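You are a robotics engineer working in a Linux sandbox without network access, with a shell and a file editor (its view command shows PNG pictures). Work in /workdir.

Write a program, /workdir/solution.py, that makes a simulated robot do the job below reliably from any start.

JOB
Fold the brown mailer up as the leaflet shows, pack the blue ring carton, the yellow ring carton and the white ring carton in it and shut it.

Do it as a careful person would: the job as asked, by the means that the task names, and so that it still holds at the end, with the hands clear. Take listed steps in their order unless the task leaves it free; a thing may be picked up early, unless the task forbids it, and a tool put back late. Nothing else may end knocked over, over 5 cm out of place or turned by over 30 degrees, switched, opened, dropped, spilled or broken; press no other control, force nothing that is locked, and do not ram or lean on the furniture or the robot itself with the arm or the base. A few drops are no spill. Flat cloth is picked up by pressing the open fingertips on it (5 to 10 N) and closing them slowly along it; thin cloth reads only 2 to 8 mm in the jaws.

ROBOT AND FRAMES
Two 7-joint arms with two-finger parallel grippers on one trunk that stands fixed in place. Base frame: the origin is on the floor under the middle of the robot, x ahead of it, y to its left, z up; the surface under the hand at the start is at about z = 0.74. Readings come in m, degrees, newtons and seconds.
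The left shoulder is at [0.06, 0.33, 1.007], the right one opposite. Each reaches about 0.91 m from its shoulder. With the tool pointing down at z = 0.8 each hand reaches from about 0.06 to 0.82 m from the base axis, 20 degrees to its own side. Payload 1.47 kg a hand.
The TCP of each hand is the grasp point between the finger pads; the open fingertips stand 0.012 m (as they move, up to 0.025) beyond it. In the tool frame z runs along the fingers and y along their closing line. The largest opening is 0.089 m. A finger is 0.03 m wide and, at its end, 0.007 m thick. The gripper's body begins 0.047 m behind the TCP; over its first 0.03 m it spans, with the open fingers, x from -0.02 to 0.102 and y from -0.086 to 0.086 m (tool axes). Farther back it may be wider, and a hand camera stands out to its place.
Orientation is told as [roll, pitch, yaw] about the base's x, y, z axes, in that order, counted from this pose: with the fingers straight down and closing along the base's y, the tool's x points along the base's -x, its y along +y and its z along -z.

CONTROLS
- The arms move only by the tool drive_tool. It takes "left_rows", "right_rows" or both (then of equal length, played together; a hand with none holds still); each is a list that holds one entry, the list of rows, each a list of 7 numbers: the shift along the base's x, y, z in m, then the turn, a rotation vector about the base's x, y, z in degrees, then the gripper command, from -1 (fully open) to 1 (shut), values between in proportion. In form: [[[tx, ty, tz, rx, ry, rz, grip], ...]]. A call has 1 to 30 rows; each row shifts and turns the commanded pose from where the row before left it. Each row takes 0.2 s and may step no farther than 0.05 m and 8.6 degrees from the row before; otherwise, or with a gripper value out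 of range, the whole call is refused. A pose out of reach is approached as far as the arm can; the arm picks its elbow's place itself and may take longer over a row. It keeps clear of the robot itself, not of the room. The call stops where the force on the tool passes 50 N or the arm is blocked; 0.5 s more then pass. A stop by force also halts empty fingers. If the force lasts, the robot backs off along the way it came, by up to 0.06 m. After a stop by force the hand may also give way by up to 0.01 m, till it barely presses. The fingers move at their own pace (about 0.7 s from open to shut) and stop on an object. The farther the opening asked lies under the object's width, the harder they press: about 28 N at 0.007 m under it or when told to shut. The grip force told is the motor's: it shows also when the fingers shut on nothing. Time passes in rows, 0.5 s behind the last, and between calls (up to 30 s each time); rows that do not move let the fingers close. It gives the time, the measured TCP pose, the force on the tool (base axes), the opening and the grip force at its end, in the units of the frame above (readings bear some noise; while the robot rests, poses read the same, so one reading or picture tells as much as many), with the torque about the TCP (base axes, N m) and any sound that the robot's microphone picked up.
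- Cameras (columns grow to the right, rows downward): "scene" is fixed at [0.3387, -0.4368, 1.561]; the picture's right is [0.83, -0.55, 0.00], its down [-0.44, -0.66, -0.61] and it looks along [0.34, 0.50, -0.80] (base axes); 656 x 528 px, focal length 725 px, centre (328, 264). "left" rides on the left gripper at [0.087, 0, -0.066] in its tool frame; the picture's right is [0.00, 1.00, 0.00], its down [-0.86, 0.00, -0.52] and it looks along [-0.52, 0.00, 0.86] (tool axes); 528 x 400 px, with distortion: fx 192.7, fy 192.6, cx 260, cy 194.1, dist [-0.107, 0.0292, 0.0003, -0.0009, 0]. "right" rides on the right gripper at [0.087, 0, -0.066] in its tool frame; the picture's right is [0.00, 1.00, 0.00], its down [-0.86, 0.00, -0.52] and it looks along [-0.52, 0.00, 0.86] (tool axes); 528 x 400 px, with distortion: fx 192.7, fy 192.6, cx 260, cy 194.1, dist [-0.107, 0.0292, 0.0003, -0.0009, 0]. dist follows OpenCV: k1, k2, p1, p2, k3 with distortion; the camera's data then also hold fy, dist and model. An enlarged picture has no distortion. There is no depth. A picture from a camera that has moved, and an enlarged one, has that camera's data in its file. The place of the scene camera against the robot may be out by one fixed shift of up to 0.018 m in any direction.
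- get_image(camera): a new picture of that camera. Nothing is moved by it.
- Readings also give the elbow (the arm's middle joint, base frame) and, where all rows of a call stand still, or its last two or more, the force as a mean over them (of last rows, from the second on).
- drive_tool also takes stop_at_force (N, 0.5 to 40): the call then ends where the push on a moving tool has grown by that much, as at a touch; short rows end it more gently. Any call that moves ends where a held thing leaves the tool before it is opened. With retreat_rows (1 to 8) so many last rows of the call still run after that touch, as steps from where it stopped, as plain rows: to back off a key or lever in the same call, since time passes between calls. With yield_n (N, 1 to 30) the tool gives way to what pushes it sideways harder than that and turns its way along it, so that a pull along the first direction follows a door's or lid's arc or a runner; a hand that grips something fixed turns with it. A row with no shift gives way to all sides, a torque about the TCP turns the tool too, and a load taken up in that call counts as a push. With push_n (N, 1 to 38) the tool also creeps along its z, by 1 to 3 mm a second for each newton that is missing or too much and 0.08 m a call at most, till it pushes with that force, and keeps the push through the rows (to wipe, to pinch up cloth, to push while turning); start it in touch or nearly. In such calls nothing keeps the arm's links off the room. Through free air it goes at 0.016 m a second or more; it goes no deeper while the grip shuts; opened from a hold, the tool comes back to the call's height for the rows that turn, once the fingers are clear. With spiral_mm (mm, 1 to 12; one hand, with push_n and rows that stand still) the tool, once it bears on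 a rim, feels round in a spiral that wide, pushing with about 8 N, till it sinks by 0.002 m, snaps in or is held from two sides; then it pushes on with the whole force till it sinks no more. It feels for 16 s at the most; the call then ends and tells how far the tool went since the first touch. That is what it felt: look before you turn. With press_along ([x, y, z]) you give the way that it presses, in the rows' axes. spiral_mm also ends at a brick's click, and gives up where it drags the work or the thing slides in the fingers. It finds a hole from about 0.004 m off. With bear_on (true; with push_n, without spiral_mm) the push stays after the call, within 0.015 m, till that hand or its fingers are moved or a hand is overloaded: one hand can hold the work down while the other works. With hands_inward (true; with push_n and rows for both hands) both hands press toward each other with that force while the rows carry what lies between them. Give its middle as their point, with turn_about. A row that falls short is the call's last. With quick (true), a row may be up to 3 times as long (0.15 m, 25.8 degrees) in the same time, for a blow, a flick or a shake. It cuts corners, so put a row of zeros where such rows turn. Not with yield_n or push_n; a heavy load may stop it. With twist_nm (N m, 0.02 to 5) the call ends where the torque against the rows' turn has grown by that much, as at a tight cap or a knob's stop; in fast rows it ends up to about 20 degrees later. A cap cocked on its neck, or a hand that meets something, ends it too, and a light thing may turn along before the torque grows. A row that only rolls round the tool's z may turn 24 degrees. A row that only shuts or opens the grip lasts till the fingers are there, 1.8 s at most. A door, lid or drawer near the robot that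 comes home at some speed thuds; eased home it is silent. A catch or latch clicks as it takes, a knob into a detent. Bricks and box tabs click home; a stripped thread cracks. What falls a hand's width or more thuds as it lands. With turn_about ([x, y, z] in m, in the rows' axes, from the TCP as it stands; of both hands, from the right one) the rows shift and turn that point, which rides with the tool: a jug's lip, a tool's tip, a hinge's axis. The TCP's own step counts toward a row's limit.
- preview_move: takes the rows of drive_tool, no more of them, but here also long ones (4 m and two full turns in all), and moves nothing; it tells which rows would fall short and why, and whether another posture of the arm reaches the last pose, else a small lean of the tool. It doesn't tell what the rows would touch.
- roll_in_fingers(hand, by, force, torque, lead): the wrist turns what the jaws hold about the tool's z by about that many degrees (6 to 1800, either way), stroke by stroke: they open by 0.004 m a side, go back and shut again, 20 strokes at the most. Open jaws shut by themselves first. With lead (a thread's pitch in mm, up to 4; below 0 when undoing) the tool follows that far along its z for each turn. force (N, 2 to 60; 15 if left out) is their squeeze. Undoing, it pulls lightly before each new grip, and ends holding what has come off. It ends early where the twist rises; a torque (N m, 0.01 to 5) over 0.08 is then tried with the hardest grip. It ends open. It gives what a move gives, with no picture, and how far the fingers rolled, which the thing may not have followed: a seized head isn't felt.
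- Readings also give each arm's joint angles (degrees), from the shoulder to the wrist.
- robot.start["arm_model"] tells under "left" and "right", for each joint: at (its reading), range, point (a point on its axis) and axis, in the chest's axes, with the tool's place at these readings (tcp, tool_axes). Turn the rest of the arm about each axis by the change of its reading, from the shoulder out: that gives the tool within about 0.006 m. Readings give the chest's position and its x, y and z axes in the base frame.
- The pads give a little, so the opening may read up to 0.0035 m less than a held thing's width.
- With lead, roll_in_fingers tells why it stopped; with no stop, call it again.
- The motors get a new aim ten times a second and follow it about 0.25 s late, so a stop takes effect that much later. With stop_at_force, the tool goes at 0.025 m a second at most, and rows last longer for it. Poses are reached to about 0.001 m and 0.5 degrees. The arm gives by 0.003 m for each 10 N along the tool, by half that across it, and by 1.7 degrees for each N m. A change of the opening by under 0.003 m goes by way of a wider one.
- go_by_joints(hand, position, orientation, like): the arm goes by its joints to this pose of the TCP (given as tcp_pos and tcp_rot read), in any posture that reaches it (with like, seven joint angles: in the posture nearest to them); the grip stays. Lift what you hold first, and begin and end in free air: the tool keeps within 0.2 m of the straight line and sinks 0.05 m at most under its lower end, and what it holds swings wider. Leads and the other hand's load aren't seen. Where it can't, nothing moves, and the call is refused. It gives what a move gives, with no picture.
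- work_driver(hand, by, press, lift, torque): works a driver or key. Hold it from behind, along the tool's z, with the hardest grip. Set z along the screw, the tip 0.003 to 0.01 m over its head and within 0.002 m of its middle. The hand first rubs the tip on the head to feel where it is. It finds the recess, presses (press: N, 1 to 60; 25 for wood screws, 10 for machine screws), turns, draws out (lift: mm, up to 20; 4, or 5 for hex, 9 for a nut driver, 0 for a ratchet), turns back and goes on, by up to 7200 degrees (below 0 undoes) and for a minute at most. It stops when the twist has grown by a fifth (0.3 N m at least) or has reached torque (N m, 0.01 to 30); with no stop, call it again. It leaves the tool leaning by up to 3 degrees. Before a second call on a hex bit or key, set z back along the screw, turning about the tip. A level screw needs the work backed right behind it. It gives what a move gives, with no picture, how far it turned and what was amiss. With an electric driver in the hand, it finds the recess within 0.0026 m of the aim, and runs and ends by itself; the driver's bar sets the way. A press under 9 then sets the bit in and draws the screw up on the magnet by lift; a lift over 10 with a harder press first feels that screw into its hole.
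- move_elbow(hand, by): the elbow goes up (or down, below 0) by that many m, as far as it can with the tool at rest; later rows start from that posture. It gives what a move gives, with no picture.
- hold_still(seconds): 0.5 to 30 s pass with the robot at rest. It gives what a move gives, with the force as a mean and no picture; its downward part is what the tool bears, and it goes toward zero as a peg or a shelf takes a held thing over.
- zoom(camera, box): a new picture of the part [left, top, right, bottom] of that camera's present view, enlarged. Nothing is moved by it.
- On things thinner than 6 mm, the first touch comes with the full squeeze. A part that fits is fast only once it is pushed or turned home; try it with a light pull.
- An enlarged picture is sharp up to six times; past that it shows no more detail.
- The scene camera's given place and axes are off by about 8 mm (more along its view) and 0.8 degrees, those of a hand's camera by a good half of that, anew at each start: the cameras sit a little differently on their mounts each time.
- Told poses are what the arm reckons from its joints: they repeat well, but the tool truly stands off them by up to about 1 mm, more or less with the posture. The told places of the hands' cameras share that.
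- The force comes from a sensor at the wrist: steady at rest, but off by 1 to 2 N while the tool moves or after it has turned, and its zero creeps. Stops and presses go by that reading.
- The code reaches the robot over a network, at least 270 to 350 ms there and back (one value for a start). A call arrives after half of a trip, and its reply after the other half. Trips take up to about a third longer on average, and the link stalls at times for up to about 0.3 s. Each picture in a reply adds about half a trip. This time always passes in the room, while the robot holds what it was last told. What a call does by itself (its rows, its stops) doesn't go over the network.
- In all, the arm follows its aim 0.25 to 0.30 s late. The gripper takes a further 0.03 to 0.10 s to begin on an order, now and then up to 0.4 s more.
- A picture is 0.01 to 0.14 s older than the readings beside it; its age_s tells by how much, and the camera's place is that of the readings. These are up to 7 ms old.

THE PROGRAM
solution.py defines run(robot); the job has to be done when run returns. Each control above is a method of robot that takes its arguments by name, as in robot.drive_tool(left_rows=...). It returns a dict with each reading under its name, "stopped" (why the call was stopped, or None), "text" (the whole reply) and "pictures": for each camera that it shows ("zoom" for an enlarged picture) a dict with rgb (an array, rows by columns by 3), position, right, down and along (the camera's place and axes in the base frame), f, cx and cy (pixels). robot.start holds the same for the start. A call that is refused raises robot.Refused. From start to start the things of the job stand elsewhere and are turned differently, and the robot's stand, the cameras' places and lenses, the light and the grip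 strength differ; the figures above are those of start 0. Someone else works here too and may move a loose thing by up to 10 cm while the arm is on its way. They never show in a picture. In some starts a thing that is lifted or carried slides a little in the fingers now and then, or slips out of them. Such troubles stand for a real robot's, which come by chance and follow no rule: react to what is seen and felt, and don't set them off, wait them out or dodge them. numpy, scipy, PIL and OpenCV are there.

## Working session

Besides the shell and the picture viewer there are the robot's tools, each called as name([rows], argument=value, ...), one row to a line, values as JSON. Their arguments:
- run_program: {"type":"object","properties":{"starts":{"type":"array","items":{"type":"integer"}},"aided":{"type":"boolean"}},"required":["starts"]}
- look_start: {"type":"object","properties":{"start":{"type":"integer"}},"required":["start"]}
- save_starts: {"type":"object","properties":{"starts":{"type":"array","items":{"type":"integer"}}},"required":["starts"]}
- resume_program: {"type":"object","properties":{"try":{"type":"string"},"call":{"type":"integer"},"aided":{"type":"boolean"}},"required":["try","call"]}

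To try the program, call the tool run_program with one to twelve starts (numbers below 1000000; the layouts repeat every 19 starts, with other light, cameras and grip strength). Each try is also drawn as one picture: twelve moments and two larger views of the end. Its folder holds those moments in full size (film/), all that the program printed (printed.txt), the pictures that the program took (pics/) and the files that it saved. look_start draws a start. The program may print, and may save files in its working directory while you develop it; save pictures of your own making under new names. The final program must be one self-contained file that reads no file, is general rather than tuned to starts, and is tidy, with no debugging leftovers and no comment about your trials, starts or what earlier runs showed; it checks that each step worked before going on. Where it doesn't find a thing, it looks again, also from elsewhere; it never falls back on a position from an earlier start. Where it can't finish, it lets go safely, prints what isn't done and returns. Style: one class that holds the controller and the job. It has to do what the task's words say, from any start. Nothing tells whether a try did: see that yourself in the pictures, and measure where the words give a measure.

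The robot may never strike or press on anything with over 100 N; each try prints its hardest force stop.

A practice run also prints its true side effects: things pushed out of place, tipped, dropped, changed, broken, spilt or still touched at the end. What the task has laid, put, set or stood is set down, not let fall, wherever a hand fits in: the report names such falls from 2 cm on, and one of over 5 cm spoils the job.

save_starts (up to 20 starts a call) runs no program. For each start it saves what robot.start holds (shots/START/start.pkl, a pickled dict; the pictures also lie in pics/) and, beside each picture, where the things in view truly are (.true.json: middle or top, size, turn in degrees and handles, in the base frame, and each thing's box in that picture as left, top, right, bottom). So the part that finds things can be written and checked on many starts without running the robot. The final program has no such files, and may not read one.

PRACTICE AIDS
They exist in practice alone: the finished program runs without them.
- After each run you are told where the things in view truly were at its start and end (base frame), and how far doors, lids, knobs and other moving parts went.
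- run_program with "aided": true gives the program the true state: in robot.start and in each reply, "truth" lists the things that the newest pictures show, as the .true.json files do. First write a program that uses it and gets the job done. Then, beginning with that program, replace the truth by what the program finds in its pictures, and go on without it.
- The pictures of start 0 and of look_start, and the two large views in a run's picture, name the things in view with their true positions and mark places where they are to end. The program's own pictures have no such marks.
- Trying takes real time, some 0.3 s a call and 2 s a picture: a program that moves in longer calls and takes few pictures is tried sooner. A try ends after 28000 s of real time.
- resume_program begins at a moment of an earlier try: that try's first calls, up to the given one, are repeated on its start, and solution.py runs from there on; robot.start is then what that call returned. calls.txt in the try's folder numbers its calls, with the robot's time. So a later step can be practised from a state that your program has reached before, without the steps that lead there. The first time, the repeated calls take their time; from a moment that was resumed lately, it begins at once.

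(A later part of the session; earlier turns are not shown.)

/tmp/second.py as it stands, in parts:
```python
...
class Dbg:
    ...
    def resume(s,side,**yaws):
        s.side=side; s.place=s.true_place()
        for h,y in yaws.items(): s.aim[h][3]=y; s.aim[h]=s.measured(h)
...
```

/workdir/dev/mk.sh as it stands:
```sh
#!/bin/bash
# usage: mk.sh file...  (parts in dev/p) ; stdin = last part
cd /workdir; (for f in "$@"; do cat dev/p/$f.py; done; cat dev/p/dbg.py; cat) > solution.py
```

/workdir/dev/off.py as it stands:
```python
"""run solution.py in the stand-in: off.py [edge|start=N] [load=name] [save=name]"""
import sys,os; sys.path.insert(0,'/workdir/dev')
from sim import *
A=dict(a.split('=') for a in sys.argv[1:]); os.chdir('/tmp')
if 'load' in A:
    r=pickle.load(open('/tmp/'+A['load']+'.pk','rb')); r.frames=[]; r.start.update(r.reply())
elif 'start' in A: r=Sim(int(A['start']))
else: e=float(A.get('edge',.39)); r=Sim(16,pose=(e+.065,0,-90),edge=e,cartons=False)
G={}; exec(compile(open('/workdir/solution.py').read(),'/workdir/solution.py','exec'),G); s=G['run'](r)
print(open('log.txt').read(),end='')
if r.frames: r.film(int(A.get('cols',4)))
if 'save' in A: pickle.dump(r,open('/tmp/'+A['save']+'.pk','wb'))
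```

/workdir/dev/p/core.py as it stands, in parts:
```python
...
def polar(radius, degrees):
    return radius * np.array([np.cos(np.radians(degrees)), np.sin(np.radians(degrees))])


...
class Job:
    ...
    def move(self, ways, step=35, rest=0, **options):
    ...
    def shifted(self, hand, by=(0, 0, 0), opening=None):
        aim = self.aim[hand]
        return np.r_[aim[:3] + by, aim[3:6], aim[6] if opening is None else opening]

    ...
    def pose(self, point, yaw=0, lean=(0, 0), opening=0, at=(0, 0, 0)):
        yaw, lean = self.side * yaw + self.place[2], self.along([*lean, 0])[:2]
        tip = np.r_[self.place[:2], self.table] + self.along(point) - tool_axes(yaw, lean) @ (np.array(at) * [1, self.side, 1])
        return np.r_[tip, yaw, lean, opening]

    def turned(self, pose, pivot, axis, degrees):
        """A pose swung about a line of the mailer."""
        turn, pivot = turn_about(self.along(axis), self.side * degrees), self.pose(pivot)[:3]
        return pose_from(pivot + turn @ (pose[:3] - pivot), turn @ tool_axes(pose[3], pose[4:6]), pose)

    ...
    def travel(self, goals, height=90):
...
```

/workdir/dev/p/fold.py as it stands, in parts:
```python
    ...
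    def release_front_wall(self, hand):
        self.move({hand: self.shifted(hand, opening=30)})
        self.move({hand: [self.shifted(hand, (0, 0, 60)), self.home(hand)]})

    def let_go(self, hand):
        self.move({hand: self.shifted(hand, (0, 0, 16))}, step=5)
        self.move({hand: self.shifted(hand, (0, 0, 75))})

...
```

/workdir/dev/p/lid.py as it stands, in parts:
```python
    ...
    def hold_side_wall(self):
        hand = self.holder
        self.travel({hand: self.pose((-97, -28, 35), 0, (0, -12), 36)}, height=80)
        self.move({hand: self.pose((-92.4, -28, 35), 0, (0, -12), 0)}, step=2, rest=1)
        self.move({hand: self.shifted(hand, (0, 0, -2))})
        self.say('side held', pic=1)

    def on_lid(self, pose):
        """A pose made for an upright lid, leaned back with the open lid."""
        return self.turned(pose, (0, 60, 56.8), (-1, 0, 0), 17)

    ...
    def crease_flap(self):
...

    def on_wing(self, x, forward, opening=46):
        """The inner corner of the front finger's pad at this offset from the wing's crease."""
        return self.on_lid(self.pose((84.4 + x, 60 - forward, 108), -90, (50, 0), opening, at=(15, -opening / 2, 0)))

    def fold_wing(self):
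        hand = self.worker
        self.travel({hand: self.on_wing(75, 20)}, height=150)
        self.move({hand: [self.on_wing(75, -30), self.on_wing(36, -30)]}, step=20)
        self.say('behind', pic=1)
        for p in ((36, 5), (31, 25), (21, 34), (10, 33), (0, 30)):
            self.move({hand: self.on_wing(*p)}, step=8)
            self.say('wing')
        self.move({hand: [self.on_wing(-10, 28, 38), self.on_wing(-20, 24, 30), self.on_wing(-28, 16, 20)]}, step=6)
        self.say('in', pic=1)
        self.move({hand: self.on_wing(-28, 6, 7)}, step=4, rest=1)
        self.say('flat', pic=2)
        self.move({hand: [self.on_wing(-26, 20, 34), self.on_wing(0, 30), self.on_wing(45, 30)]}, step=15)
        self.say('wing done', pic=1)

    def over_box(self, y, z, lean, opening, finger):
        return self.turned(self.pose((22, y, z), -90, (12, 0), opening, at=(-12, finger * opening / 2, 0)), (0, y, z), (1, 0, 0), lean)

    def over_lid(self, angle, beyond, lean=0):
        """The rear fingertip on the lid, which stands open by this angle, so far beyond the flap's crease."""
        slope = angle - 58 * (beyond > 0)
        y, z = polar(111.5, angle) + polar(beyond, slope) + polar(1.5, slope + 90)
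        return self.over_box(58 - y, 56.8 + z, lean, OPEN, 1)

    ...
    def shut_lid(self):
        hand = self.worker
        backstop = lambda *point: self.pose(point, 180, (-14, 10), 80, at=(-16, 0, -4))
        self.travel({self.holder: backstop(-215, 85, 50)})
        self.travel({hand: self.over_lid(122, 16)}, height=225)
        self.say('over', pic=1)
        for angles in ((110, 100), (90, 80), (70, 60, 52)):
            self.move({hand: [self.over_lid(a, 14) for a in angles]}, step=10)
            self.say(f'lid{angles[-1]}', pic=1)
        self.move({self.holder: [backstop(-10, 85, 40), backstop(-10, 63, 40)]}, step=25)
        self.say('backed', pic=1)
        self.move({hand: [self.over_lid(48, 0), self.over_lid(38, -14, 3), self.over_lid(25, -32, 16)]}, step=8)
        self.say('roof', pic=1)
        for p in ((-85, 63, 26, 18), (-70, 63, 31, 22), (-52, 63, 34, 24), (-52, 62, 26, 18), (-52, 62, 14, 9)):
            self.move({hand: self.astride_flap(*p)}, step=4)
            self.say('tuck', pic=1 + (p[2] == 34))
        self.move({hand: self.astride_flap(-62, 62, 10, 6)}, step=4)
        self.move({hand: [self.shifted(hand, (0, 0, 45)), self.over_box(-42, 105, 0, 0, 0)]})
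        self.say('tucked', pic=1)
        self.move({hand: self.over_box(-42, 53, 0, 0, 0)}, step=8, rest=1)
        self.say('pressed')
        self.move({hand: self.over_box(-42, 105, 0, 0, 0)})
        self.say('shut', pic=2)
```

```bash
cd /workdir/dev; python3 - <<'E'
s=open('p/lid.py').read()
a=s.index("    def fold_wing("); b=s.index("            self.move({hand: self.on_wing(*p)}, step=8)")
s=s[:a]+'''    def astride_wing(self, bend, opening=0, back=0):
        x, z = polar(back, 45) + (115, 123)
        return self.on_lid(self.turned(self.pose((x, 60, z), -90, (45, 0), opening), (84.4, 60, 0), (0, 0, -1), bend))

    def fold_wing(self):
        hand = self.worker
        self.travel({hand: self.astride_wing(0, 46, 55)}, height=150)
        self.move({hand: self.astride_wing(0, 46)}, step=20)
        self.move({hand: self.astride_wing(0)}, rest=1)
        self.move({hand: [self.astride_wing(bend) for bend in np.linspace(7, 84, 12)]}, step=10)
        self.say('twisted', pic=2)
        self.move({hand: [self.astride_wing(bend) for bend in np.linspace(77, 42, 6)]}, step=10)
        self.move({hand: self.astride_wing(42, 26)})
        self.move({hand: [self.astride_wing(42, 26, 50), self.on_wing(56, 24), self.on_wing(42, 8)]}, step=20)
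        self.say('behind', pic=1)
        for p in ((30, 26), (18, 35), (0, 33)):
'''+s[b:]
s=s.replace("self.on_wing(-10, 28, 38), self.on_wing(-20, 24, 30), self.on_wing(-28, 16, 20)","self.on_wing(-10, 30, 40), self.on_wing(-20, 25, 31), self.on_wing(-28, 16, 20)")
open('p/lid.py','w').write(s)
E
cat > main4.py <<'E'
class Dev(Job,Dbg):
    def main(s):
        say=s.say; s.say=lambda t,**k:None if t in ('in','side held','flap') else say(t,**k,**(dict(az=-70,el=12,w=.2) if s.fake else {}))
        s.resume(-1); q=s.robot.d.qpos; q[-21:]=np.ravel([p+[.758,.707,0,0,.707] for p in ([.477,.117],[.477,.023],[.438,.07])])
        s.hold_side_wall(); s.fold_wing(); s.side=1; s.hold_side_wall(); s.release_front_wall('right'); s.crease_flap(); s.fold_wing(); s.release_front_wall('left'); s.shut_lid(); s.let_go('left'); s.say('end',pic=1)
E
./mk.sh core fold lid < main4.py;  time python3 off.py load=sides cols=6
```

```text
twisted t276 L(-88 50 129)f(-0 0 -1)w2.9 R(93 -28 33)f(0 -0 0)w9.7 M(-0.0 -0.4 1.6)0.2/0 F=85 B=86 lid=-14 Lfe=90 Lbe=90 Lo=90 Lt=90 Li=90 Lw=84 Rfe=90 Rbe=90 Ro=90 Rt=90 Ri=90 
behind t284 L(-136 86 90)f(0 0 -0)w45.9 R(92 -28 33)f(-0 -0 -0)w9.6 M(-0.0 -0.2 1.6)0.0/0 B=85 lid=-15 Lw=42 
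wing t286 L(-124 69 96)f(-1 0 -0)w45.9 R(92 -28 33)f(0 -0 -0)w9.6 M(0.1 -0.2 1.6)0.0/0 Lw=49 
wing t287 L(-113 60 98)f(-1 0 -0)w45.9 R(93 -28 33)f(1 -0 -1)w9.6 M(0.6 -0.4 1.5)0.0/0 Lw=66 
wing t288 L(-95 62 98)f(-2 -0 0)w46.0 R(94 -28 33)f(2 0 -0)w9.6 M(1.5 0.6 1.6)-0.4/0 lid=-18 Lw=87 
flat t292 L(-75 71 97)f(-14 3 4)w7.4 R(101 -30 33)f(13 -3 -0)w11.8 M(11.1 7.2 2.8)-5.5/1 B=91 lid=-8 Lw=107 
wing done t294 L(-139 65 97)f(-0 -0 0)w45.9 R(93 -28 33)f(0 0 0)w9.6 M(0.3 -0.1 1.8)0.1/0 B=85 lid=-15 Lw=57 
bent t321 L(-92 -28 34)f(0 1 2)w9.6 R(40 69 165)f(-0 -1 2)w2.8 M(0.2 0.0 1.6)0.1/0 lid=-11 tuck=103 
flap done t326 L(-92 -28 34)f(0 0 2)w9.7 R(61 49 217)f(0 -0 0)w30.0 M(0.1 -0.6 1.5)-0.0/0 lid=-15 tuck=55 
twisted t337 L(-92 -28 33)f(-0 -0 1)w9.6 R(88 51 129)f(0 0 -0)w2.9 M(0.0 -1.2 1.6)-0.1/0 lid=-13 Rw=84 
behind t344 L(-92 -28 33)f(0 -0 0)w9.6 R(136 86 90)f(-0 0 -0)w45.9 M(-0.1 -1.1 1.6)0.0/0 lid=-15 Lw=56 Rw=42 
wing t346 L(-93 -28 33)f(-0 -0 -0)w9.6 R(124 69 96)f(1 -0 -0)w46.0 M(-0.3 -1.0 1.5)0.1/0 Rw=48 
wing t347 L(-93 -28 33)f(-1 -0 -0)w9.6 R(113 60 98)f(1 0 -0)w46.0 M(-0.8 -0.8 1.6)0.2/0 Rw=65 
wing t349 L(-93 -28 33)f(-0 -0 0)w9.7 R(94 62 98)f(-0 0 -0)w45.9 M(-0.2 -1.0 1.6)0.1/0 lid=-17 tuck=54 Rw=41 
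flat t352 L(-95 -28 33)f(-5 -1 -0)w9.6 R(70 69 98)f(6 0 5)w9.8 M(-3.5 0.4 1.6)1.2/0 lid=-7 Rw=9  !Rw/rightmknuck=1 Rw/rightbody=19
wing done t354 L(-92 -28 33)f(-0 -0 0)w9.7 R(139 65 97)f(0 -0 0)w45.9 M(-0.1 -1.0 1.6)0.0/0 lid=-17 Rw=38 
over t367 L(-214 100 43)f(0 -0 0)w79.9 R(10 67 169)f(-0 0 -0) M(-0.1 -1.0 1.5)0.0/0 tuck=53 
lid100 t369 L(-214 100 43)f(-0 0 -0)w79.9 R(10 24 180)f(0 0 0) M(-0.1 -1.0 1.5)0.0/0 B=90 lid=-10 
lid80 t372 L(-214 100 43)f(-0 0 -0)w79.9 R(10 -18 176)f(0 1 1) M(-0.1 -1.0 1.5)0.0/0 B=91 lid=8 tuck=57 
lid52 t374 L(-214 100 43)f(0 -0 0)w79.9 R(10 -69 149)f(0 -0 4) M(-0.1 -1.0 1.6)0.0/0 lid=23 tuck=91 Lw=55 Rw=37 
backed t377 L(-9 78 33)f(0 -0 -0)w79.9 R(10 -70 149)f(0 -1 4) M(-0.1 -1.0 1.6)0.0/0 
roof t380 L(-9 79 34)f(-0 1 1)w79.9 R(10 -58 83)f(0 -1 2) M(1.1 1.9 1.5)3.3/0 B=88 lid=18 tuck=106 Rw=38  !leftbox/lid=3 tuck/rightplink=3
tuck t382 L(-9 81 34)f(-1 4 2)w79.9 R(11 -48 79)f(0 -4 0)w85.3 M(1.9 2.3 1.6)5.8/0 lid=15 tuck=110  !leftbox/lid=5 tuck/rightplink=4
tuck t383 L(-10 81 34)f(-2 5 2)w79.9 R(11 -37 80)f(1 -5 0)w78.7 M(4.2 0.1 1.6)9.6/0 lid=13  !leftbox/lid=6 tuck/rightplink=5
tuck t385 L(-10 82 34)f(-2 6 2)w79.9 R(11 -25 79)f(2 -6 -0)w69.1 M(8.4 -3.8 1.6)14.3/0 B=85 lid=12 tuck=117  !leftbox/lid=7 tuck/rightplink=6
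tuck t386 L(-10 81 34)f(-2 5 2)w79.9 R(11 -24 75)f(1 -5 0)w65.7 M(9.2 -4.5 1.6)15.1/0 tuck=129  !leftbox/lid=5 tuck/rightplink=5
tuck t388 L(-10 81 34)f(-2 5 1)w79.9 R(11 -26 73)f(0 -7 9)w61.1 M(9.3 -5.3 1.7)15.5/0 tuck=143  !leftbox/lid=6 tuck/rightpouter=11
tucked t391 L(-9 78 33)f(0 -0 0)w79.9 R(11 -42 110)f(2 -1 5) M(17.7 -17.0 3.6)21.9/2 lid=15 tuck=118  !leftbox/lid=7 tuck/rightpouter=9
pressed t393 L(-9 78 33)f(0 -0 0)w79.9 R(11 -43 57)f(1 -1 3) M(17.8 -15.4 3.3)23.0/2 lid=10 tuck=135  !tuck/rightpouter=5 leftbox/lid=1 tuck/rightbody=4
shut t394 L(-10 80 33)f(-2 3 -0)w79.9 R(11 -43 108)f(2 -3 1) M(19.4 -15.9 1.6)25.1/0 lid=2 tuck=78  !leftbox/lid=4 tuck/rightbody=3 tuck/rightpouter=3
end t398 L(-9 79 124)f(-0 1 -1)w79.8 R(11 -43 108)f(1 -1 1) M(22.6 -22.5 1.9)25.0/0 lid=-2 tuck=82  !tuck/rightbody=2 tuck/rightpouter=4 leftbox/lid=5
real	0m36.907s
user	0m36.884s
sys	0m0.188s
```

```bash
cd /workdir/dev; python3 - <<'E'
s=open('p/lid.py').read()
s=s.replace("((30, 26), (18, 35), (0, 33))","((28, 20), (16, 25), (0, 24))").replace("self.on_wing(-10, 30, 40), self.on_wing(-20, 25, 31), self.on_wing(-28, 16, 20)","self.on_wing(-12, 24, 32), self.on_wing(-22, 21, 26), self.on_wing(-28, 15, 18)").replace("60 - forward, 108)","60 - forward, 118)").replace("def on_wing(self, x, forward, opening=46)","def on_wing(self, x, forward, opening=42)")
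open('p/lid.py','w').write(s)
E
sed -i "s/('in','side held','flap')/('in','side held','flap','wing','behind','twisted','bent','flap done')/" main4.py; ./mk.sh core fold lid < main4.py;  time python3 off.py load=sides cols=6 | cut -c1-200
```

```text
flat t292 L(-68 72 105)f(-3 0 -0)w8.1 R(94 -28 33)f(3 -0 -1)w9.6 M(1.8 0.3 1.8)-0.3/0 F=85 B=88 lid=-15 Lfe=90 Lbe=90 Lo=90 Lt=90 Li=90 Lw=167 Rfe=90 Rbe=90 Ro=90 Rt=90 Ri=90 
wing done t294 L(-139 66 107)f(-0 -0 -0)w42.0 R(93 -28 33)f(0 0 0)w9.7 M(0.3 0.2 1.6)-0.1/0 B=85 lid=-17 Lw=93 
flat t353 L(-94 -28 33)f(-3 -0 -0)w9.6 R(68 72 105)f(3 0 -0)w8.1 M(-1.7 -0.1 1.8)0.3/0 B=87 lid=-14 tuck=53 Lw=92 Rw=167 
wing done t355 L(-93 -28 33)f(-0 0 0)w9.6 R(139 66 107)f(0 -0 -0)w42.0 M(-0.1 -0.4 1.6)0.0/0 B=85 lid=-17 Rw=93 
over t368 L(-214 100 43)f(0 -0 0)w79.9 R(10 67 169)f(-0 0 -0) M(-0.1 -0.3 1.6)0.0/0 
lid100 t370 L(-214 100 43)f(-0 0 -0)w79.9 R(10 24 180)f(0 0 0) M(-0.1 -0.3 1.5)0.0/0 B=90 lid=-10 
lid80 t372 L(-214 100 43)f(-0 0 -0)w79.9 R(10 -18 176)f(0 1 1) M(-0.1 -0.3 1.5)0.0/0 lid=8 tuck=56 
lid52 t374 L(-214 100 43)f(0 -0 0)w79.9 R(10 -70 148)f(0 -1 2) M(-0.1 -0.3 1.5)0.0/0 lid=37 tuck=59 
backed t377 L(-9 78 33)f(0 -0 -0)w79.9 R(10 -69 148)f(0 -0 2) M(-0.1 -0.3 1.6)0.0/0 
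roof t380 L(-9 92 30)f(-0 21 -7)w79.7 R(10 -71 87)f(0 -24 12) M(0.1 3.7 16.6)0.3/15 B=85 lid=82 tuck=114 
tuck t382 L(-9 95 29)f(-0 27 -9)w79.7 R(10 -62 86)f(0 -28 17)w85.5 M(0.2 5.3 19.6)0.3/18 tuck=123 
tuck t384 L(-9 96 29)f(-0 29 -11)w79.7 R(11 -52 89)f(0 -29 20)w79.1 M(0.3 5.8 21.2)0.3/20 lid=80 tuck=132 
tuck t385 L(-9 100 27)f(-0 34 -14)w79.6 R(11 -41 90)f(1 -33 25)w69.5 M(0.5 7.2 24.7)0.4/24 lid=82 tuck=136 
EXC [('main', 525), ('shut_lid', 451), ('move', 96)] Trouble('stopped in row 2 (right hand): the force on the tool passed its limit at 50 N')
end t387 L(-9 90 31)f(0 18 -5)w79.8 R(11 -57 94)f(0 -19 12)w65.4 M(0.6 3.4 14.0)0.5/13 lid=75 tuck=126 
real	0m32.513s
user	0m32.526s
sys	0m0.144s
```

```bash
cd /workdir/dev; python3 - <<'E'
s=open('p/lid.py').read()
a=s.index("        for angles in ((110, 100)"); b=s.index("        for p in ((-85")
s=s[:a]+'''        self.move({hand: [self.over_lid(a, 12) for a in range(110, 49, -10)]}, step=10)
        self.say('wings in', pic=2)
        self.move({hand: [self.over_lid(a, 12) for a in (40, 28)]}, step=10)
        self.say('down', pic=1)
        self.move({hand: [self.over_lid(a, 12) for a in (40, 55, 72)] + [self.over_lid(76, -20)]}, step=20)
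        self.say('hop', pic=1)
        self.move({hand: [self.over_lid(a, -np.interp(a, (25, 60), (32, 20)), np.interp(a, (25, 60), (16, 0))) for a in (60, 50, 40, 32, 25)]}, step=10)
        self.say('roof', pic=1)
        self.move({self.holder: [backstop(-10, 85, 40), backstop(-10, 62, 40)]}, step=25)
        self.say('backed', pic=1)
'''+s[b:]
open('p/lid.py','w').write(s)
E
cat > main4.py <<'E'
class Dev(Job,Dbg):
    def main(s):
        s.say=lambda t,**k:None
        s.resume(-1); q=s.robot.d.qpos; q[-21:]=np.ravel([p+[.758,.707,0,0,.707] for p in ([.477,.117],[.477,.023],[.438,.07])])
        s.hold_side_wall(); s.fold_wing(); s.side=1; s.hold_side_wall(); s.release_front_wall('right'); s.crease_flap(); s.fold_wing(); s.release_front_wall('left')
E
./mk.sh core fold lid < main4.py; python3 off.py load=sides save=wings
cat > main5.py <<'E'
class Dev(Job,Dbg):
    def main(s):
        say=s.say; s.say=lambda t,**k:say(t,**k,**(dict(az=-80,el=12,w=.2) if s.fake else {}))
        s.resume(1); s.shut_lid(); s.let_go('left'); s.say('end',pic=1)
E
./mk.sh core fold lid < main5.py; python3 off.py load=wings cols=5| cut -c1-200
```

```text
over t368 L(-214 100 43)f(0 -0 0)w79.9 R(10 67 169)f(-0 0 -0) M(0.0 0.0 1.5)-0.0/0 F=85 B=85 lid=-17 tuck=53 Lfe=90 Lbe=90 Lo=90 Lt=90 Li=90 Lw=92 Rfe=90 Rbe=90 Ro=90 Rt=90 Ri=90 Rw=93 
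wings in t373 L(-214 100 43)f(0 -0 0)w79.9 R(10 -71 146)f(0 -1 3) M(0.0 0.0 1.6)-0.0/0 B=91 lid=39 tuck=57 
down t375 L(-214 100 43)f(-0 0 -0)w79.9 R(10 -97 108)f(0 -1 2) M(-0.2 3.0 1.6)0.3/0 lid=62 
hop t378 L(-214 100 43)f(-0 0 -0)w79.9 R(10 -7 148)f(-0 0 -0) M(-0.2 3.0 1.6)0.3/0 B=85 lid=32 tuck=55 
roof t381 L(-214 100 43)f(0 -0 0)w79.9 R(10 -57 83)f(0 0 2) M(-0.2 2.9 1.6)0.2/0 B=91 lid=64 tuck=54 
backed t384 L(-9 77 33)f(0 -0 -0)w79.9 R(10 -57 83)f(0 0 2) M(-0.2 2.7 1.6)0.2/0 
tuck t385 L(-9 77 33)f(0 -0 -0)w79.9 R(10 -45 79)f(0 0 2)w85.7 M(-0.2 2.7 1.6)0.2/0 lid=62 
tuck t387 L(-9 77 33)f(-0 0 -0)w79.9 R(10 -34 81)f(0 0 2)w79.1 M(-0.3 2.5 1.6)0.1/0 lid=57 
tuck t389 L(-9 79 33)f(0 3 -0)w79.9 R(10 -23 84)f(-0 -3 9)w71.9 M(-0.1 1.8 1.5)0.1/0 B=86 lid=58 tuck=66 
tuck t390 L(-9 79 33)f(0 3 -0)w79.9 R(10 -23 85)f(-0 -4 22)w74.4 M(0.0 1.7 2.0)0.2/0 tuck=60 
tuck t391 L(-9 83 33)f(0 9 -1)w80.0 R(10 -27 79)f(-1 -9 23)w82.8 M(0.4 1.8 6.9)0.2/5 lid=69 tuck=37 
tucked t394 L(-9 77 33)f(0 -0 -0)w79.9 R(10 -42 108)f(-0 -0 2)w2.9 M(1.1 0.6 1.6)0.1/0 B=89 lid=66 tuck=-65  !tuck/rightmknuck=3
pressed t397 L(-9 81 33)f(-0 6 -0)w79.9 R(10 -46 57)f(-0 -7 4)w2.9 M(1.3 3.4 1.5)0.1/0 B=85 lid=97 tuck=-92 
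shut t398 L(-9 77 33)f(0 0 0)w79.9 R(10 -42 108)f(0 -0 1)w2.9 M(1.3 2.7 1.6)0.0/0 B=91 lid=64 tuck=-65 
end t401 L(-9 77 124)f(-0 0 0)w79.9 R(10 -42 108)f(0 -0 1)w2.9 M(1.3 2.3 1.6)-0.0/0 
```

```bash
cd /workdir/dev; python3 - <<'E'
s=open('p/lid.py').read()
s=s.replace("((-85, 63, 26, 18), (-70, 63, 31, 22), (-52, 63, 34, 24), (-52, 62, 26, 18), (-52, 62, 14, 9))","((-93, 61, 23, 15), (-79, 61, 23.5, 16), (-71, 61, 28, 18), (-61, 61, 31.5, 19), (-49, 61, 34, 19), (-49, 61, 25, 14), (-52, 61, 13, 7))")
s=s.replace("np.interp(a, (25, 60), (32, 20)), np.interp(a, (25, 60), (16, 0))) for a in (60, 50, 40, 32, 25)","np.interp(a, (23, 60), (34, 20)), np.interp(a, (23, 60), (15, 0))) for a in (60, 50, 40, 31, 23)")
open('p/lid.py','w').write(s)
E
./mk.sh core fold lid < main5.py; python3 off.py load=wings cols=5| cut -c1-200 | tail -13
```

```text
hop t378 L(-214 100 43)f(-0 0 -0)w79.9 R(10 -7 148)f(-0 0 -0) M(-0.2 3.0 1.6)0.3/0 B=85 lid=32 tuck=55 
roof t381 L(-214 100 43)f(0 -0 0)w79.9 R(10 -56 80)f(0 0 2) M(-0.2 2.9 1.6)0.2/0 B=91 lid=66 tuck=54 
backed t384 L(-9 77 33)f(0 -0 -0)w79.9 R(10 -56 80)f(0 0 2) M(-0.2 2.8 1.6)0.2/0 
tuck t385 L(-9 77 33)f(-0 0 0)w79.9 R(10 -49 76)f(0 -0 2) M(-0.2 2.7 1.6)0.2/0 lid=67 
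tuck t387 L(-9 77 33)f(-0 0 -0)w79.9 R(10 -40 76)f(-0 -1 3)w83.9 M(-0.2 2.4 1.6)0.1/0 lid=64 tuck=56 
tuck t388 L(-9 77 33)f(-0 0 -0)w79.9 R(10 -33 78)f(-0 -1 4)w83.0 M(-0.2 2.5 1.6)0.1/0 lid=59 tuck=61 
tuck t389 L(-9 79 33)f(0 3 -0)w79.9 R(10 -26 79)f(-0 -3 6)w80.3 M(-0.1 2.5 1.5)0.1/0 B=87 lid=61 tuck=67 
tuck t391 L(-9 80 33)f(0 3 -0)w79.9 R(10 -17 81)f(-0 -4 13)w76.5 M(0.1 2.4 1.5)0.2/0 B=85 lid=57 tuck=77 
tuck t392 L(-9 79 33)f(0 4 -0)w80.0 R(10 -16 84)f(-0 -2 27)w76.7 M(0.2 2.2 1.5)0.3/0 lid=54 
tuck t393 L(-8 80 33)f(0 5 0)w80.0 R(10 -21 80)f(-1 -5 29)w85.9 M(0.6 2.1 3.1)0.3/2 lid=60 tuck=59 
tucked t396 L(-9 77 33)f(-0 0 0)w79.9 R(10 -41 110)f(-0 2 5)w48.3 M(0.4 -79.8 1.6)-0.0/0 lid=6 tuck=109 
EXC [('main', 527), ('shut_lid', 459), ('move', 96)] Trouble('stopped in row 5 (right hand): the force on the tool passed its limit at 50 N')
end t398 L(-9 77 33)f(-0 -0 -0)w79.9 R(12 -35 101)f(1 1 5)w43.1 M(0.6 -81.6 8.6)0.4/6 lid=12 tuck=115  !lid/rightpknuck=52 tuck/rightmknuck=53 tuck/rightbody=35
```

```bash
cd /workdir; python3 -c "
from PIL import Image
i=Image.open('view/s.png'); i.crop((0,300,2000,900)).resize((1500,450)).save('view/a.png')"
```

```text
(no output)
```

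View /workdir/view/a.png

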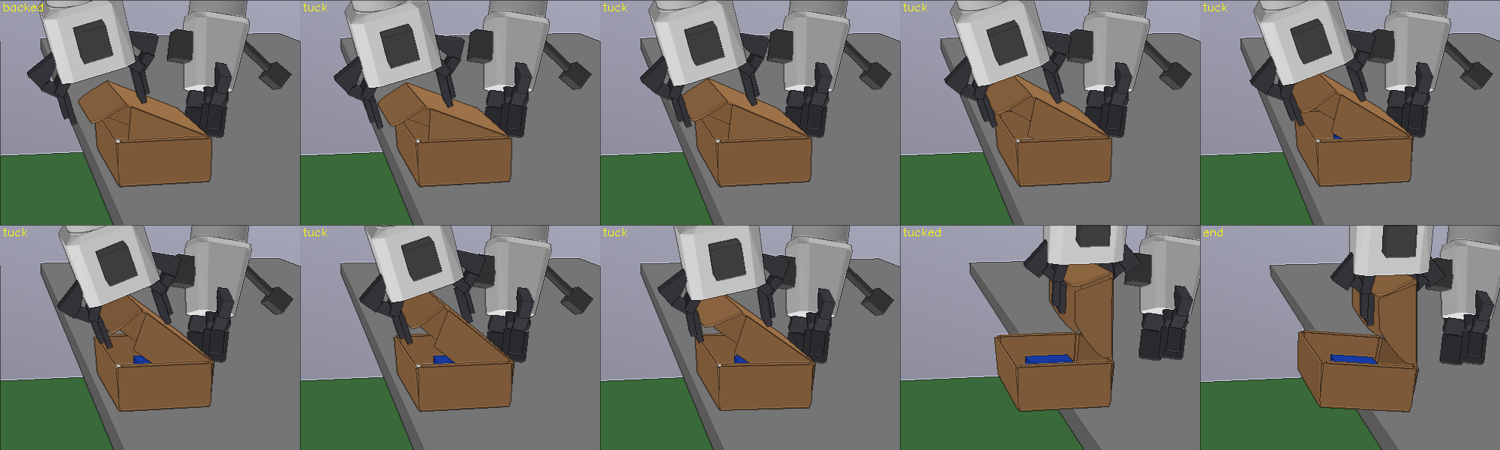

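```bash
cd /workdir/dev; python3 - <<'E'
s=open('p/lid.py').read()
a=s.index("    def over_box(")
s=s[:a]+'''    def over_box(self, y, z, lean, opening):
        """The middle of the front fingertip at (y, z), the jaws closing from front to back."""
        return self.turned(self.pose((22, y, z), -90, (12, 0), opening, at=(-12, -opening / 2 - 3.2, -1.5)), (0, y, z), (1, 0, 0), lean)

    def on_flap_face(self, gape, bend, opening=30):
        """The front fingertip on the outside of the flap, with the lid open by gape and the flap bent by bend."""
        slope = gape - bend
        y, z = polar(111.5, gape) + polar(np.interp(slope, (-85, 50), (26, 33)), slope) + polar(5, slope + 90)
        return self.over_box(np.interp(bend, (75, 95), (56.5, 61)) - y, 56.8 + z, np.interp(slope, (-10, 40), (15, 0)), opening)

    def shut_lid(self):
        hand = self.worker
        backstop = lambda *point: self.pose(point, 180, (-14, 10), 80, at=(-16, 0, -4))
        self.travel({self.holder: backstop(-215, 85, 50)})
        self.travel({hand: self.on_flap_face(120, 55)}, height=225)
        self.say('over', pic=1)
        self.move({hand: [self.on_flap_face(gape, np.interp(gape, (80, 105), (72, 55))) for gape in range(110, 49, -10)]}, step=10)
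        self.say('wings in', pic=2)
        self.move({hand: self.on_flap_face(42, 72)}, step=10)
        self.move({self.holder: [backstop(-10, 85, 40), backstop(-10, 61, 40)]}, step=25)
        self.say('backed', pic=1)
        for p in ((39, 85, 40), (37, 96, 50), (34, 106, 60), (26, 106, 70), (18, 104, 70)):
            self.move({hand: self.on_flap_face(*p)}, step=4)
            self.say('tuck', pic=1 + (p[0] == 34))
        self.move({hand: self.over_box(-54, 63, 3, 66)}, step=4)
        self.say('tucked', pic=1)
        self.move({hand: [self.over_box(-75, 64, 2, 66), self.over_box(-105, 64, 0, 66), self.over_box(-105, 55, 0, 66)]}, step=6, rest=1)
        self.say('pressed', pic=1)
        self.move({hand: self.shifted(hand, (0, 0, 50))})
        self.say('shut', pic=2)
'''
open('p/lid.py','w').write(s)
E
./mk.sh core fold lid < main5.py; python3 off.py load=wings cols=5| cut -c1-200 | tail -13
```

```text
over t368 L(-214 100 43)f(0 -0 0)w79.9 R(10 121 186)f(0 0 -0)w30.0 M(0.0 0.0 1.5)-0.0/0 F=85 B=85 lid=-17 tuck=53 Lfe=90 Lbe=90 Lo=90 Lt=90 Li=90 Lw=92 Rfe=90 Rbe=90 Ro=90 Rt=90 Ri=90 Rw=93 
wings in t373 L(-214 100 43)f(0 -0 0)w79.9 R(10 -27 142)f(0 0 1)w29.9 M(0.0 0.0 1.5)-0.0/0 B=91 lid=39 tuck=66 
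backed t377 L(-9 76 33)f(0 -0 -0)w79.9 R(10 -37 128)f(0 -0 2)w30.0 M(0.0 0.0 1.6)-0.0/0 lid=47 
tuck t379 L(-9 76 33)f(-0 1 0)w79.9 R(10 -30 118)f(0 -2 2)w40.2 M(-0.4 2.6 1.5)0.5/0 lid=48 tuck=82 
tuck t380 L(-9 77 34)f(-0 2 0)w80.0 R(10 -22 112)f(0 -3 3)w50.4 M(-0.9 4.1 1.5)1.4/0 lid=50 tuck=91 
tuck t382 L(-9 77 33)f(-0 2 0)w80.0 R(10 -15 106)f(0 -4 3)w60.5 M(-0.9 4.2 1.6)1.5/0 lid=53 tuck=99 
tuck t384 L(-9 78 34)f(-0 3 0)w80.0 R(10 -15 93)f(1 -4 2)w70.5 M(-0.9 4.5 1.6)1.5/0 lid=61 
tuck t385 L(-9 78 33)f(-0 3 0)w80.0 R(10 -17 77)f(1 -3 2)w70.3 M(-0.9 4.5 1.6)1.5/0 lid=69 
tucked t387 L(-9 78 34)f(-0 3 0)w80.0 R(10 -18 68)f(0 -1 6)w66.2 M(-1.1 4.7 1.6)1.6/0 lid=78 tuck=97  !HANDGAP-body/pouter=-15
pressed t390 L(-9 76 33)f(-0 0 -0)w79.9 R(10 -68 57)f(0 1 3)w66.1 M(-1.0 -0.1 1.6)1.0/0 lid=91 tuck=88  !HANDGAP-body/pouter=-15
shut t391 L(-9 76 33)f(0 -0 0)w79.9 R(10 -69 106)f(0 -0 0)w65.9 M(-1.0 -0.1 1.6)1.0/0 
end t395 L(-9 76 124)f(-0 0 0)w79.9 R(10 -69 106)f(-0 -0 0)w65.9 M(-1.0 -0.1 1.6)1.0/0 
```

```bash
cd /workdir; ls; ls dev dev/p; cat dev/p/core.py
```

```text
dev
pics
runs
shots
solution.py
start0
view
dev:
base.py
cam.py
exp.py
geo.py
gripview.py
log.sh
main.py
main2.py
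main3.py
main4.py
main5.py
mk.sh
mont.py
off.py
p
sim.py
top.py
tr.py
wide.py

dev/p:
core.py
dbg.py
fold.py
lid.py
import cv2
import numpy as np
from scipy.spatial.transform import Rotation

HANDS = ("left", "right")
OPEN = 89.0
CARD = 3.0
DOWN = np.diag([-1.0, 1, -1])


def turn_about(axis, degrees):
    return Rotation.from_rotvec(np.radians(degrees) * np.asarray(axis, float)).as_matrix()


def tool_axes(yaw, lean):
    """Axes of a tool that points down, turned by yaw, its top leaning toward lean (degrees)."""
    return turn_about([-lean[1], lean[0], 0], 1) @ turn_about([0, 0, 1], yaw) @ DOWN


def pose_from(tip, axes, like):
    """The pose with these tool axes; its yaw is counted on from that of like, whose opening it keeps."""
    up = -axes[:, 2]
    lean = np.degrees(up[:2] / np.sinc(np.arccos(min(up[2], 1)) / np.pi))
    level = turn_about([lean[1], -lean[0], 0], 1) @ axes
    return np.r_[tip, like[3] + wrap(np.degrees(np.arctan2(-level[1, 0], -level[0, 0])) - like[3]), lean, like[6]]


def wrap(degrees, period=360):
    return (degrees + period / 2) % period - period / 2


def tip_length(opening):
    """How far the fingertips stand beyond the TCP."""
    return np.sqrt(55.0 ** 2 - (opening / 2 - 9) ** 2) - 30


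def polar(radius, degrees):
    return radius * np.array([np.cos(np.radians(degrees)), np.sin(np.radians(degrees))])


class Trouble(Exception):
    pass


class Job:
    def __init__(self, robot):
        self.robot = robot
        self.reading = robot.start
        self.table = 740.0
        self.place = np.zeros(3)
        self.side = 1
        self.aim = {"left": np.array([0, 0, 0, 140.0, 0, 0, OPEN]), "right": np.array([0, 0, 0, -140.0, 0, 0, OPEN])}
        for hand in HANDS:
            self.aim[hand] = self.measured(hand)

    def measured(self, hand):
        axes = Rotation.from_euler("xyz", self.reading[hand + "_tcp_rot"], degrees=True).as_matrix() @ DOWN
        tip = 1000 * np.array(self.reading[hand + "_tcp_pos"]) + axes[:, 2] * tip_length(self.aim[hand][6])
        return pose_from(tip, axes, self.aim[hand])

    def force(self, hand):
        return np.array(self.reading[hand + "_contact_force"])

    def opening(self, hand):
        return 1000 * self.reading[hand + "_gripper_width"]

    @staticmethod
    def row(a, b):
        axes = [tool_axes(p[3], p[4:6]) for p in (a, b)]
        tcp = [p[:3] - r[:, 2] * tip_length(p[6]) for p, r in zip((a, b), axes)]
        turn = Rotation.from_matrix(axes[1] @ axes[0].T).as_rotvec(degrees=True)
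        return np.r_[(tcp[1] - tcp[0]) / 1000, turn, np.clip(1 - 2 * b[6] / OPEN, -1, 1)]

    def move(self, ways, step=35, rest=0, **options):
        ways = {hand: np.atleast_2d(ways.get(hand, self.aim[hand])) for hand in HANDS}
        tracks = {hand: [self.aim[hand]] for hand in HANDS}
        for leg in range(max(map(len, ways.values()))):
            ends = {h: (tracks[h][-1], ways[h][min(leg, len(ways[h]) - 1)]) for h in HANDS}
            count = max(max(np.linalg.norm((b - a)[:3]) / step, np.linalg.norm((b - a)[3:6]) / 7.5) for a, b in ends.values())
            if leg and all(np.allclose(a, b) for a, b in ends.values()):
                continue
            for hand, (a, b) in ends.items():
                tracks[hand] += [np.r_[p[:6], b[6]] for p in np.linspace(a, b, int(max(count - 1e-6, 0)) + 2)[1:]]
        for track in tracks.values():
            track += [track[-1]] * rest
        for first in range(0, len(tracks["left"]) - 1, 30):
            part = {hand: tracks[hand][first:first + 31] for hand in HANDS}
            rows = {h + "_rows": [[self.row(a, b).tolist() for a, b in zip(p, p[1:])]] for h, p in part.items()}
            self.reading = self.robot.drive_tool(**rows, **options)
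            self.aim = {hand: part[hand][-1] for hand in HANDS}
            stopped = self.reading["stopped"] or next((k for k in self.reading if "out of reach" in k), None)
            if stopped:
                self.aim = {hand: np.r_[part[hand][len(part[hand]) // 2][:6], part[hand][-1][6]] for hand in HANDS}
                self.aim = {hand: self.measured(hand) for hand in HANDS}
                if "as was asked" not in stopped:
                    raise Trouble(stopped)
                return True
        return False

    def shifted(self, hand, by=(0, 0, 0), opening=None):
        aim = self.aim[hand]
        return np.r_[aim[:3] + by, aim[3:6], aim[6] if opening is None else opening]

    @property
    def worker(self):
        return HANDS[self.side > 0]

    @property
    def holder(self):
        return HANDS[self.side < 0]

    def along(self, vector):
        return turn_about([0, 0, 1], self.place[2] - 90) @ (np.asarray(vector, float) * [self.side, 1, 1])

    def pose(self, point, yaw=0, lean=(0, 0), opening=0, at=(0, 0, 0)):
        yaw, lean = self.side * yaw + self.place[2], self.along([*lean, 0])[:2]
        tip = np.r_[self.place[:2], self.table] + self.along(point) - tool_axes(yaw, lean) @ (np.array(at) * [1, self.side, 1])
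        return np.r_[tip, yaw, lean, opening]

    def turned(self, pose, pivot, axis, degrees):
        """A pose swung about a line of the mailer."""
        turn, pivot = turn_about(self.along(axis), self.side * degrees), self.pose(pivot)[:3]
        return pose_from(pivot + turn @ (pose[:3] - pivot), turn @ tool_axes(pose[3], pose[4:6]), pose)

    @staticmethod
    def above(pose, height):
        return pose + [0, 0, height, 0, 0, 0, 0]

    def home(self, hand):
        """A free spot beside the mailer, where the hand can turn round."""
        spot = np.r_[self.place[:2], self.table] + (-30, 200 if hand == "left" else -200, 140)
        return np.r_[spot, self.aim[hand][3], 0, 0, self.aim[hand][6]]

    def swing(self, hand, goal):
        """Go to a pose by the joints, into the posture with the elbow up."""
        axes = tool_axes(goal[3], goal[4:6])
        tcp = goal[:3] - axes[:, 2] * tip_length(self.aim[hand][6])
        mirror = 1 if hand == "right" else -1
        bearing = np.degrees(np.arctan2(mirror * tcp[1] + 330, tcp[0] - 60))
        self.reading = self.robot.go_by_joints(
            hand=hand, position=(tcp / 1000).tolist(),
            orientation=Rotation.from_matrix(axes @ DOWN).as_euler("xyz", degrees=True).tolist(),
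            like=[bearing, 0, 0, 130, 0, 50, float(np.clip(bearing - 180 - mirror * goal[3], -170, 170))])
        self.aim[hand] = np.r_[goal[:6], self.aim[hand][6]]
        if self.reading["stopped"]:
            self.aim[hand] = self.measured(hand)
            raise Trouble(self.reading["stopped"])

    def travel(self, goals, height=90):
        raised = lambda pose: self.above(pose, max(0, self.table + height - pose[2]))
        turning = [hand for hand, goal in goals.items() if abs(goal[3] - self.aim[hand][3]) > 60]
        if turning:
            self.move({hand: [raised(self.aim[hand]), self.home(hand)] for hand in turning})
        for hand in turning:
            self.swing(hand, np.r_[self.aim[hand][:3], goals[hand][3], 0, 0])
        self.move({hand: [raised(self.aim[hand]), raised(goal), goal] for hand, goal in goals.items()})

    def press(self, hand, gap, push=22):
        zero = self.force(hand)
        inward = np.array([60, 330 if hand == "left" else -330]) - self.aim[hand][:2]
        inward = inward / np.linalg.norm(inward)
        self.move({hand: [self.shifted(hand, (0, 0, -gap)), self.shifted(hand, (*(0.15 * push * inward), -gap - push / 2.3))]}, step=4, rest=2)
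        error = self.force(hand) - zero - [0, 0, push]
        if np.abs(error).max() > 2.5:
            self.move({hand: self.shifted(hand, np.clip(error / 2.5, -4, 4))}, step=3, rest=2)
```

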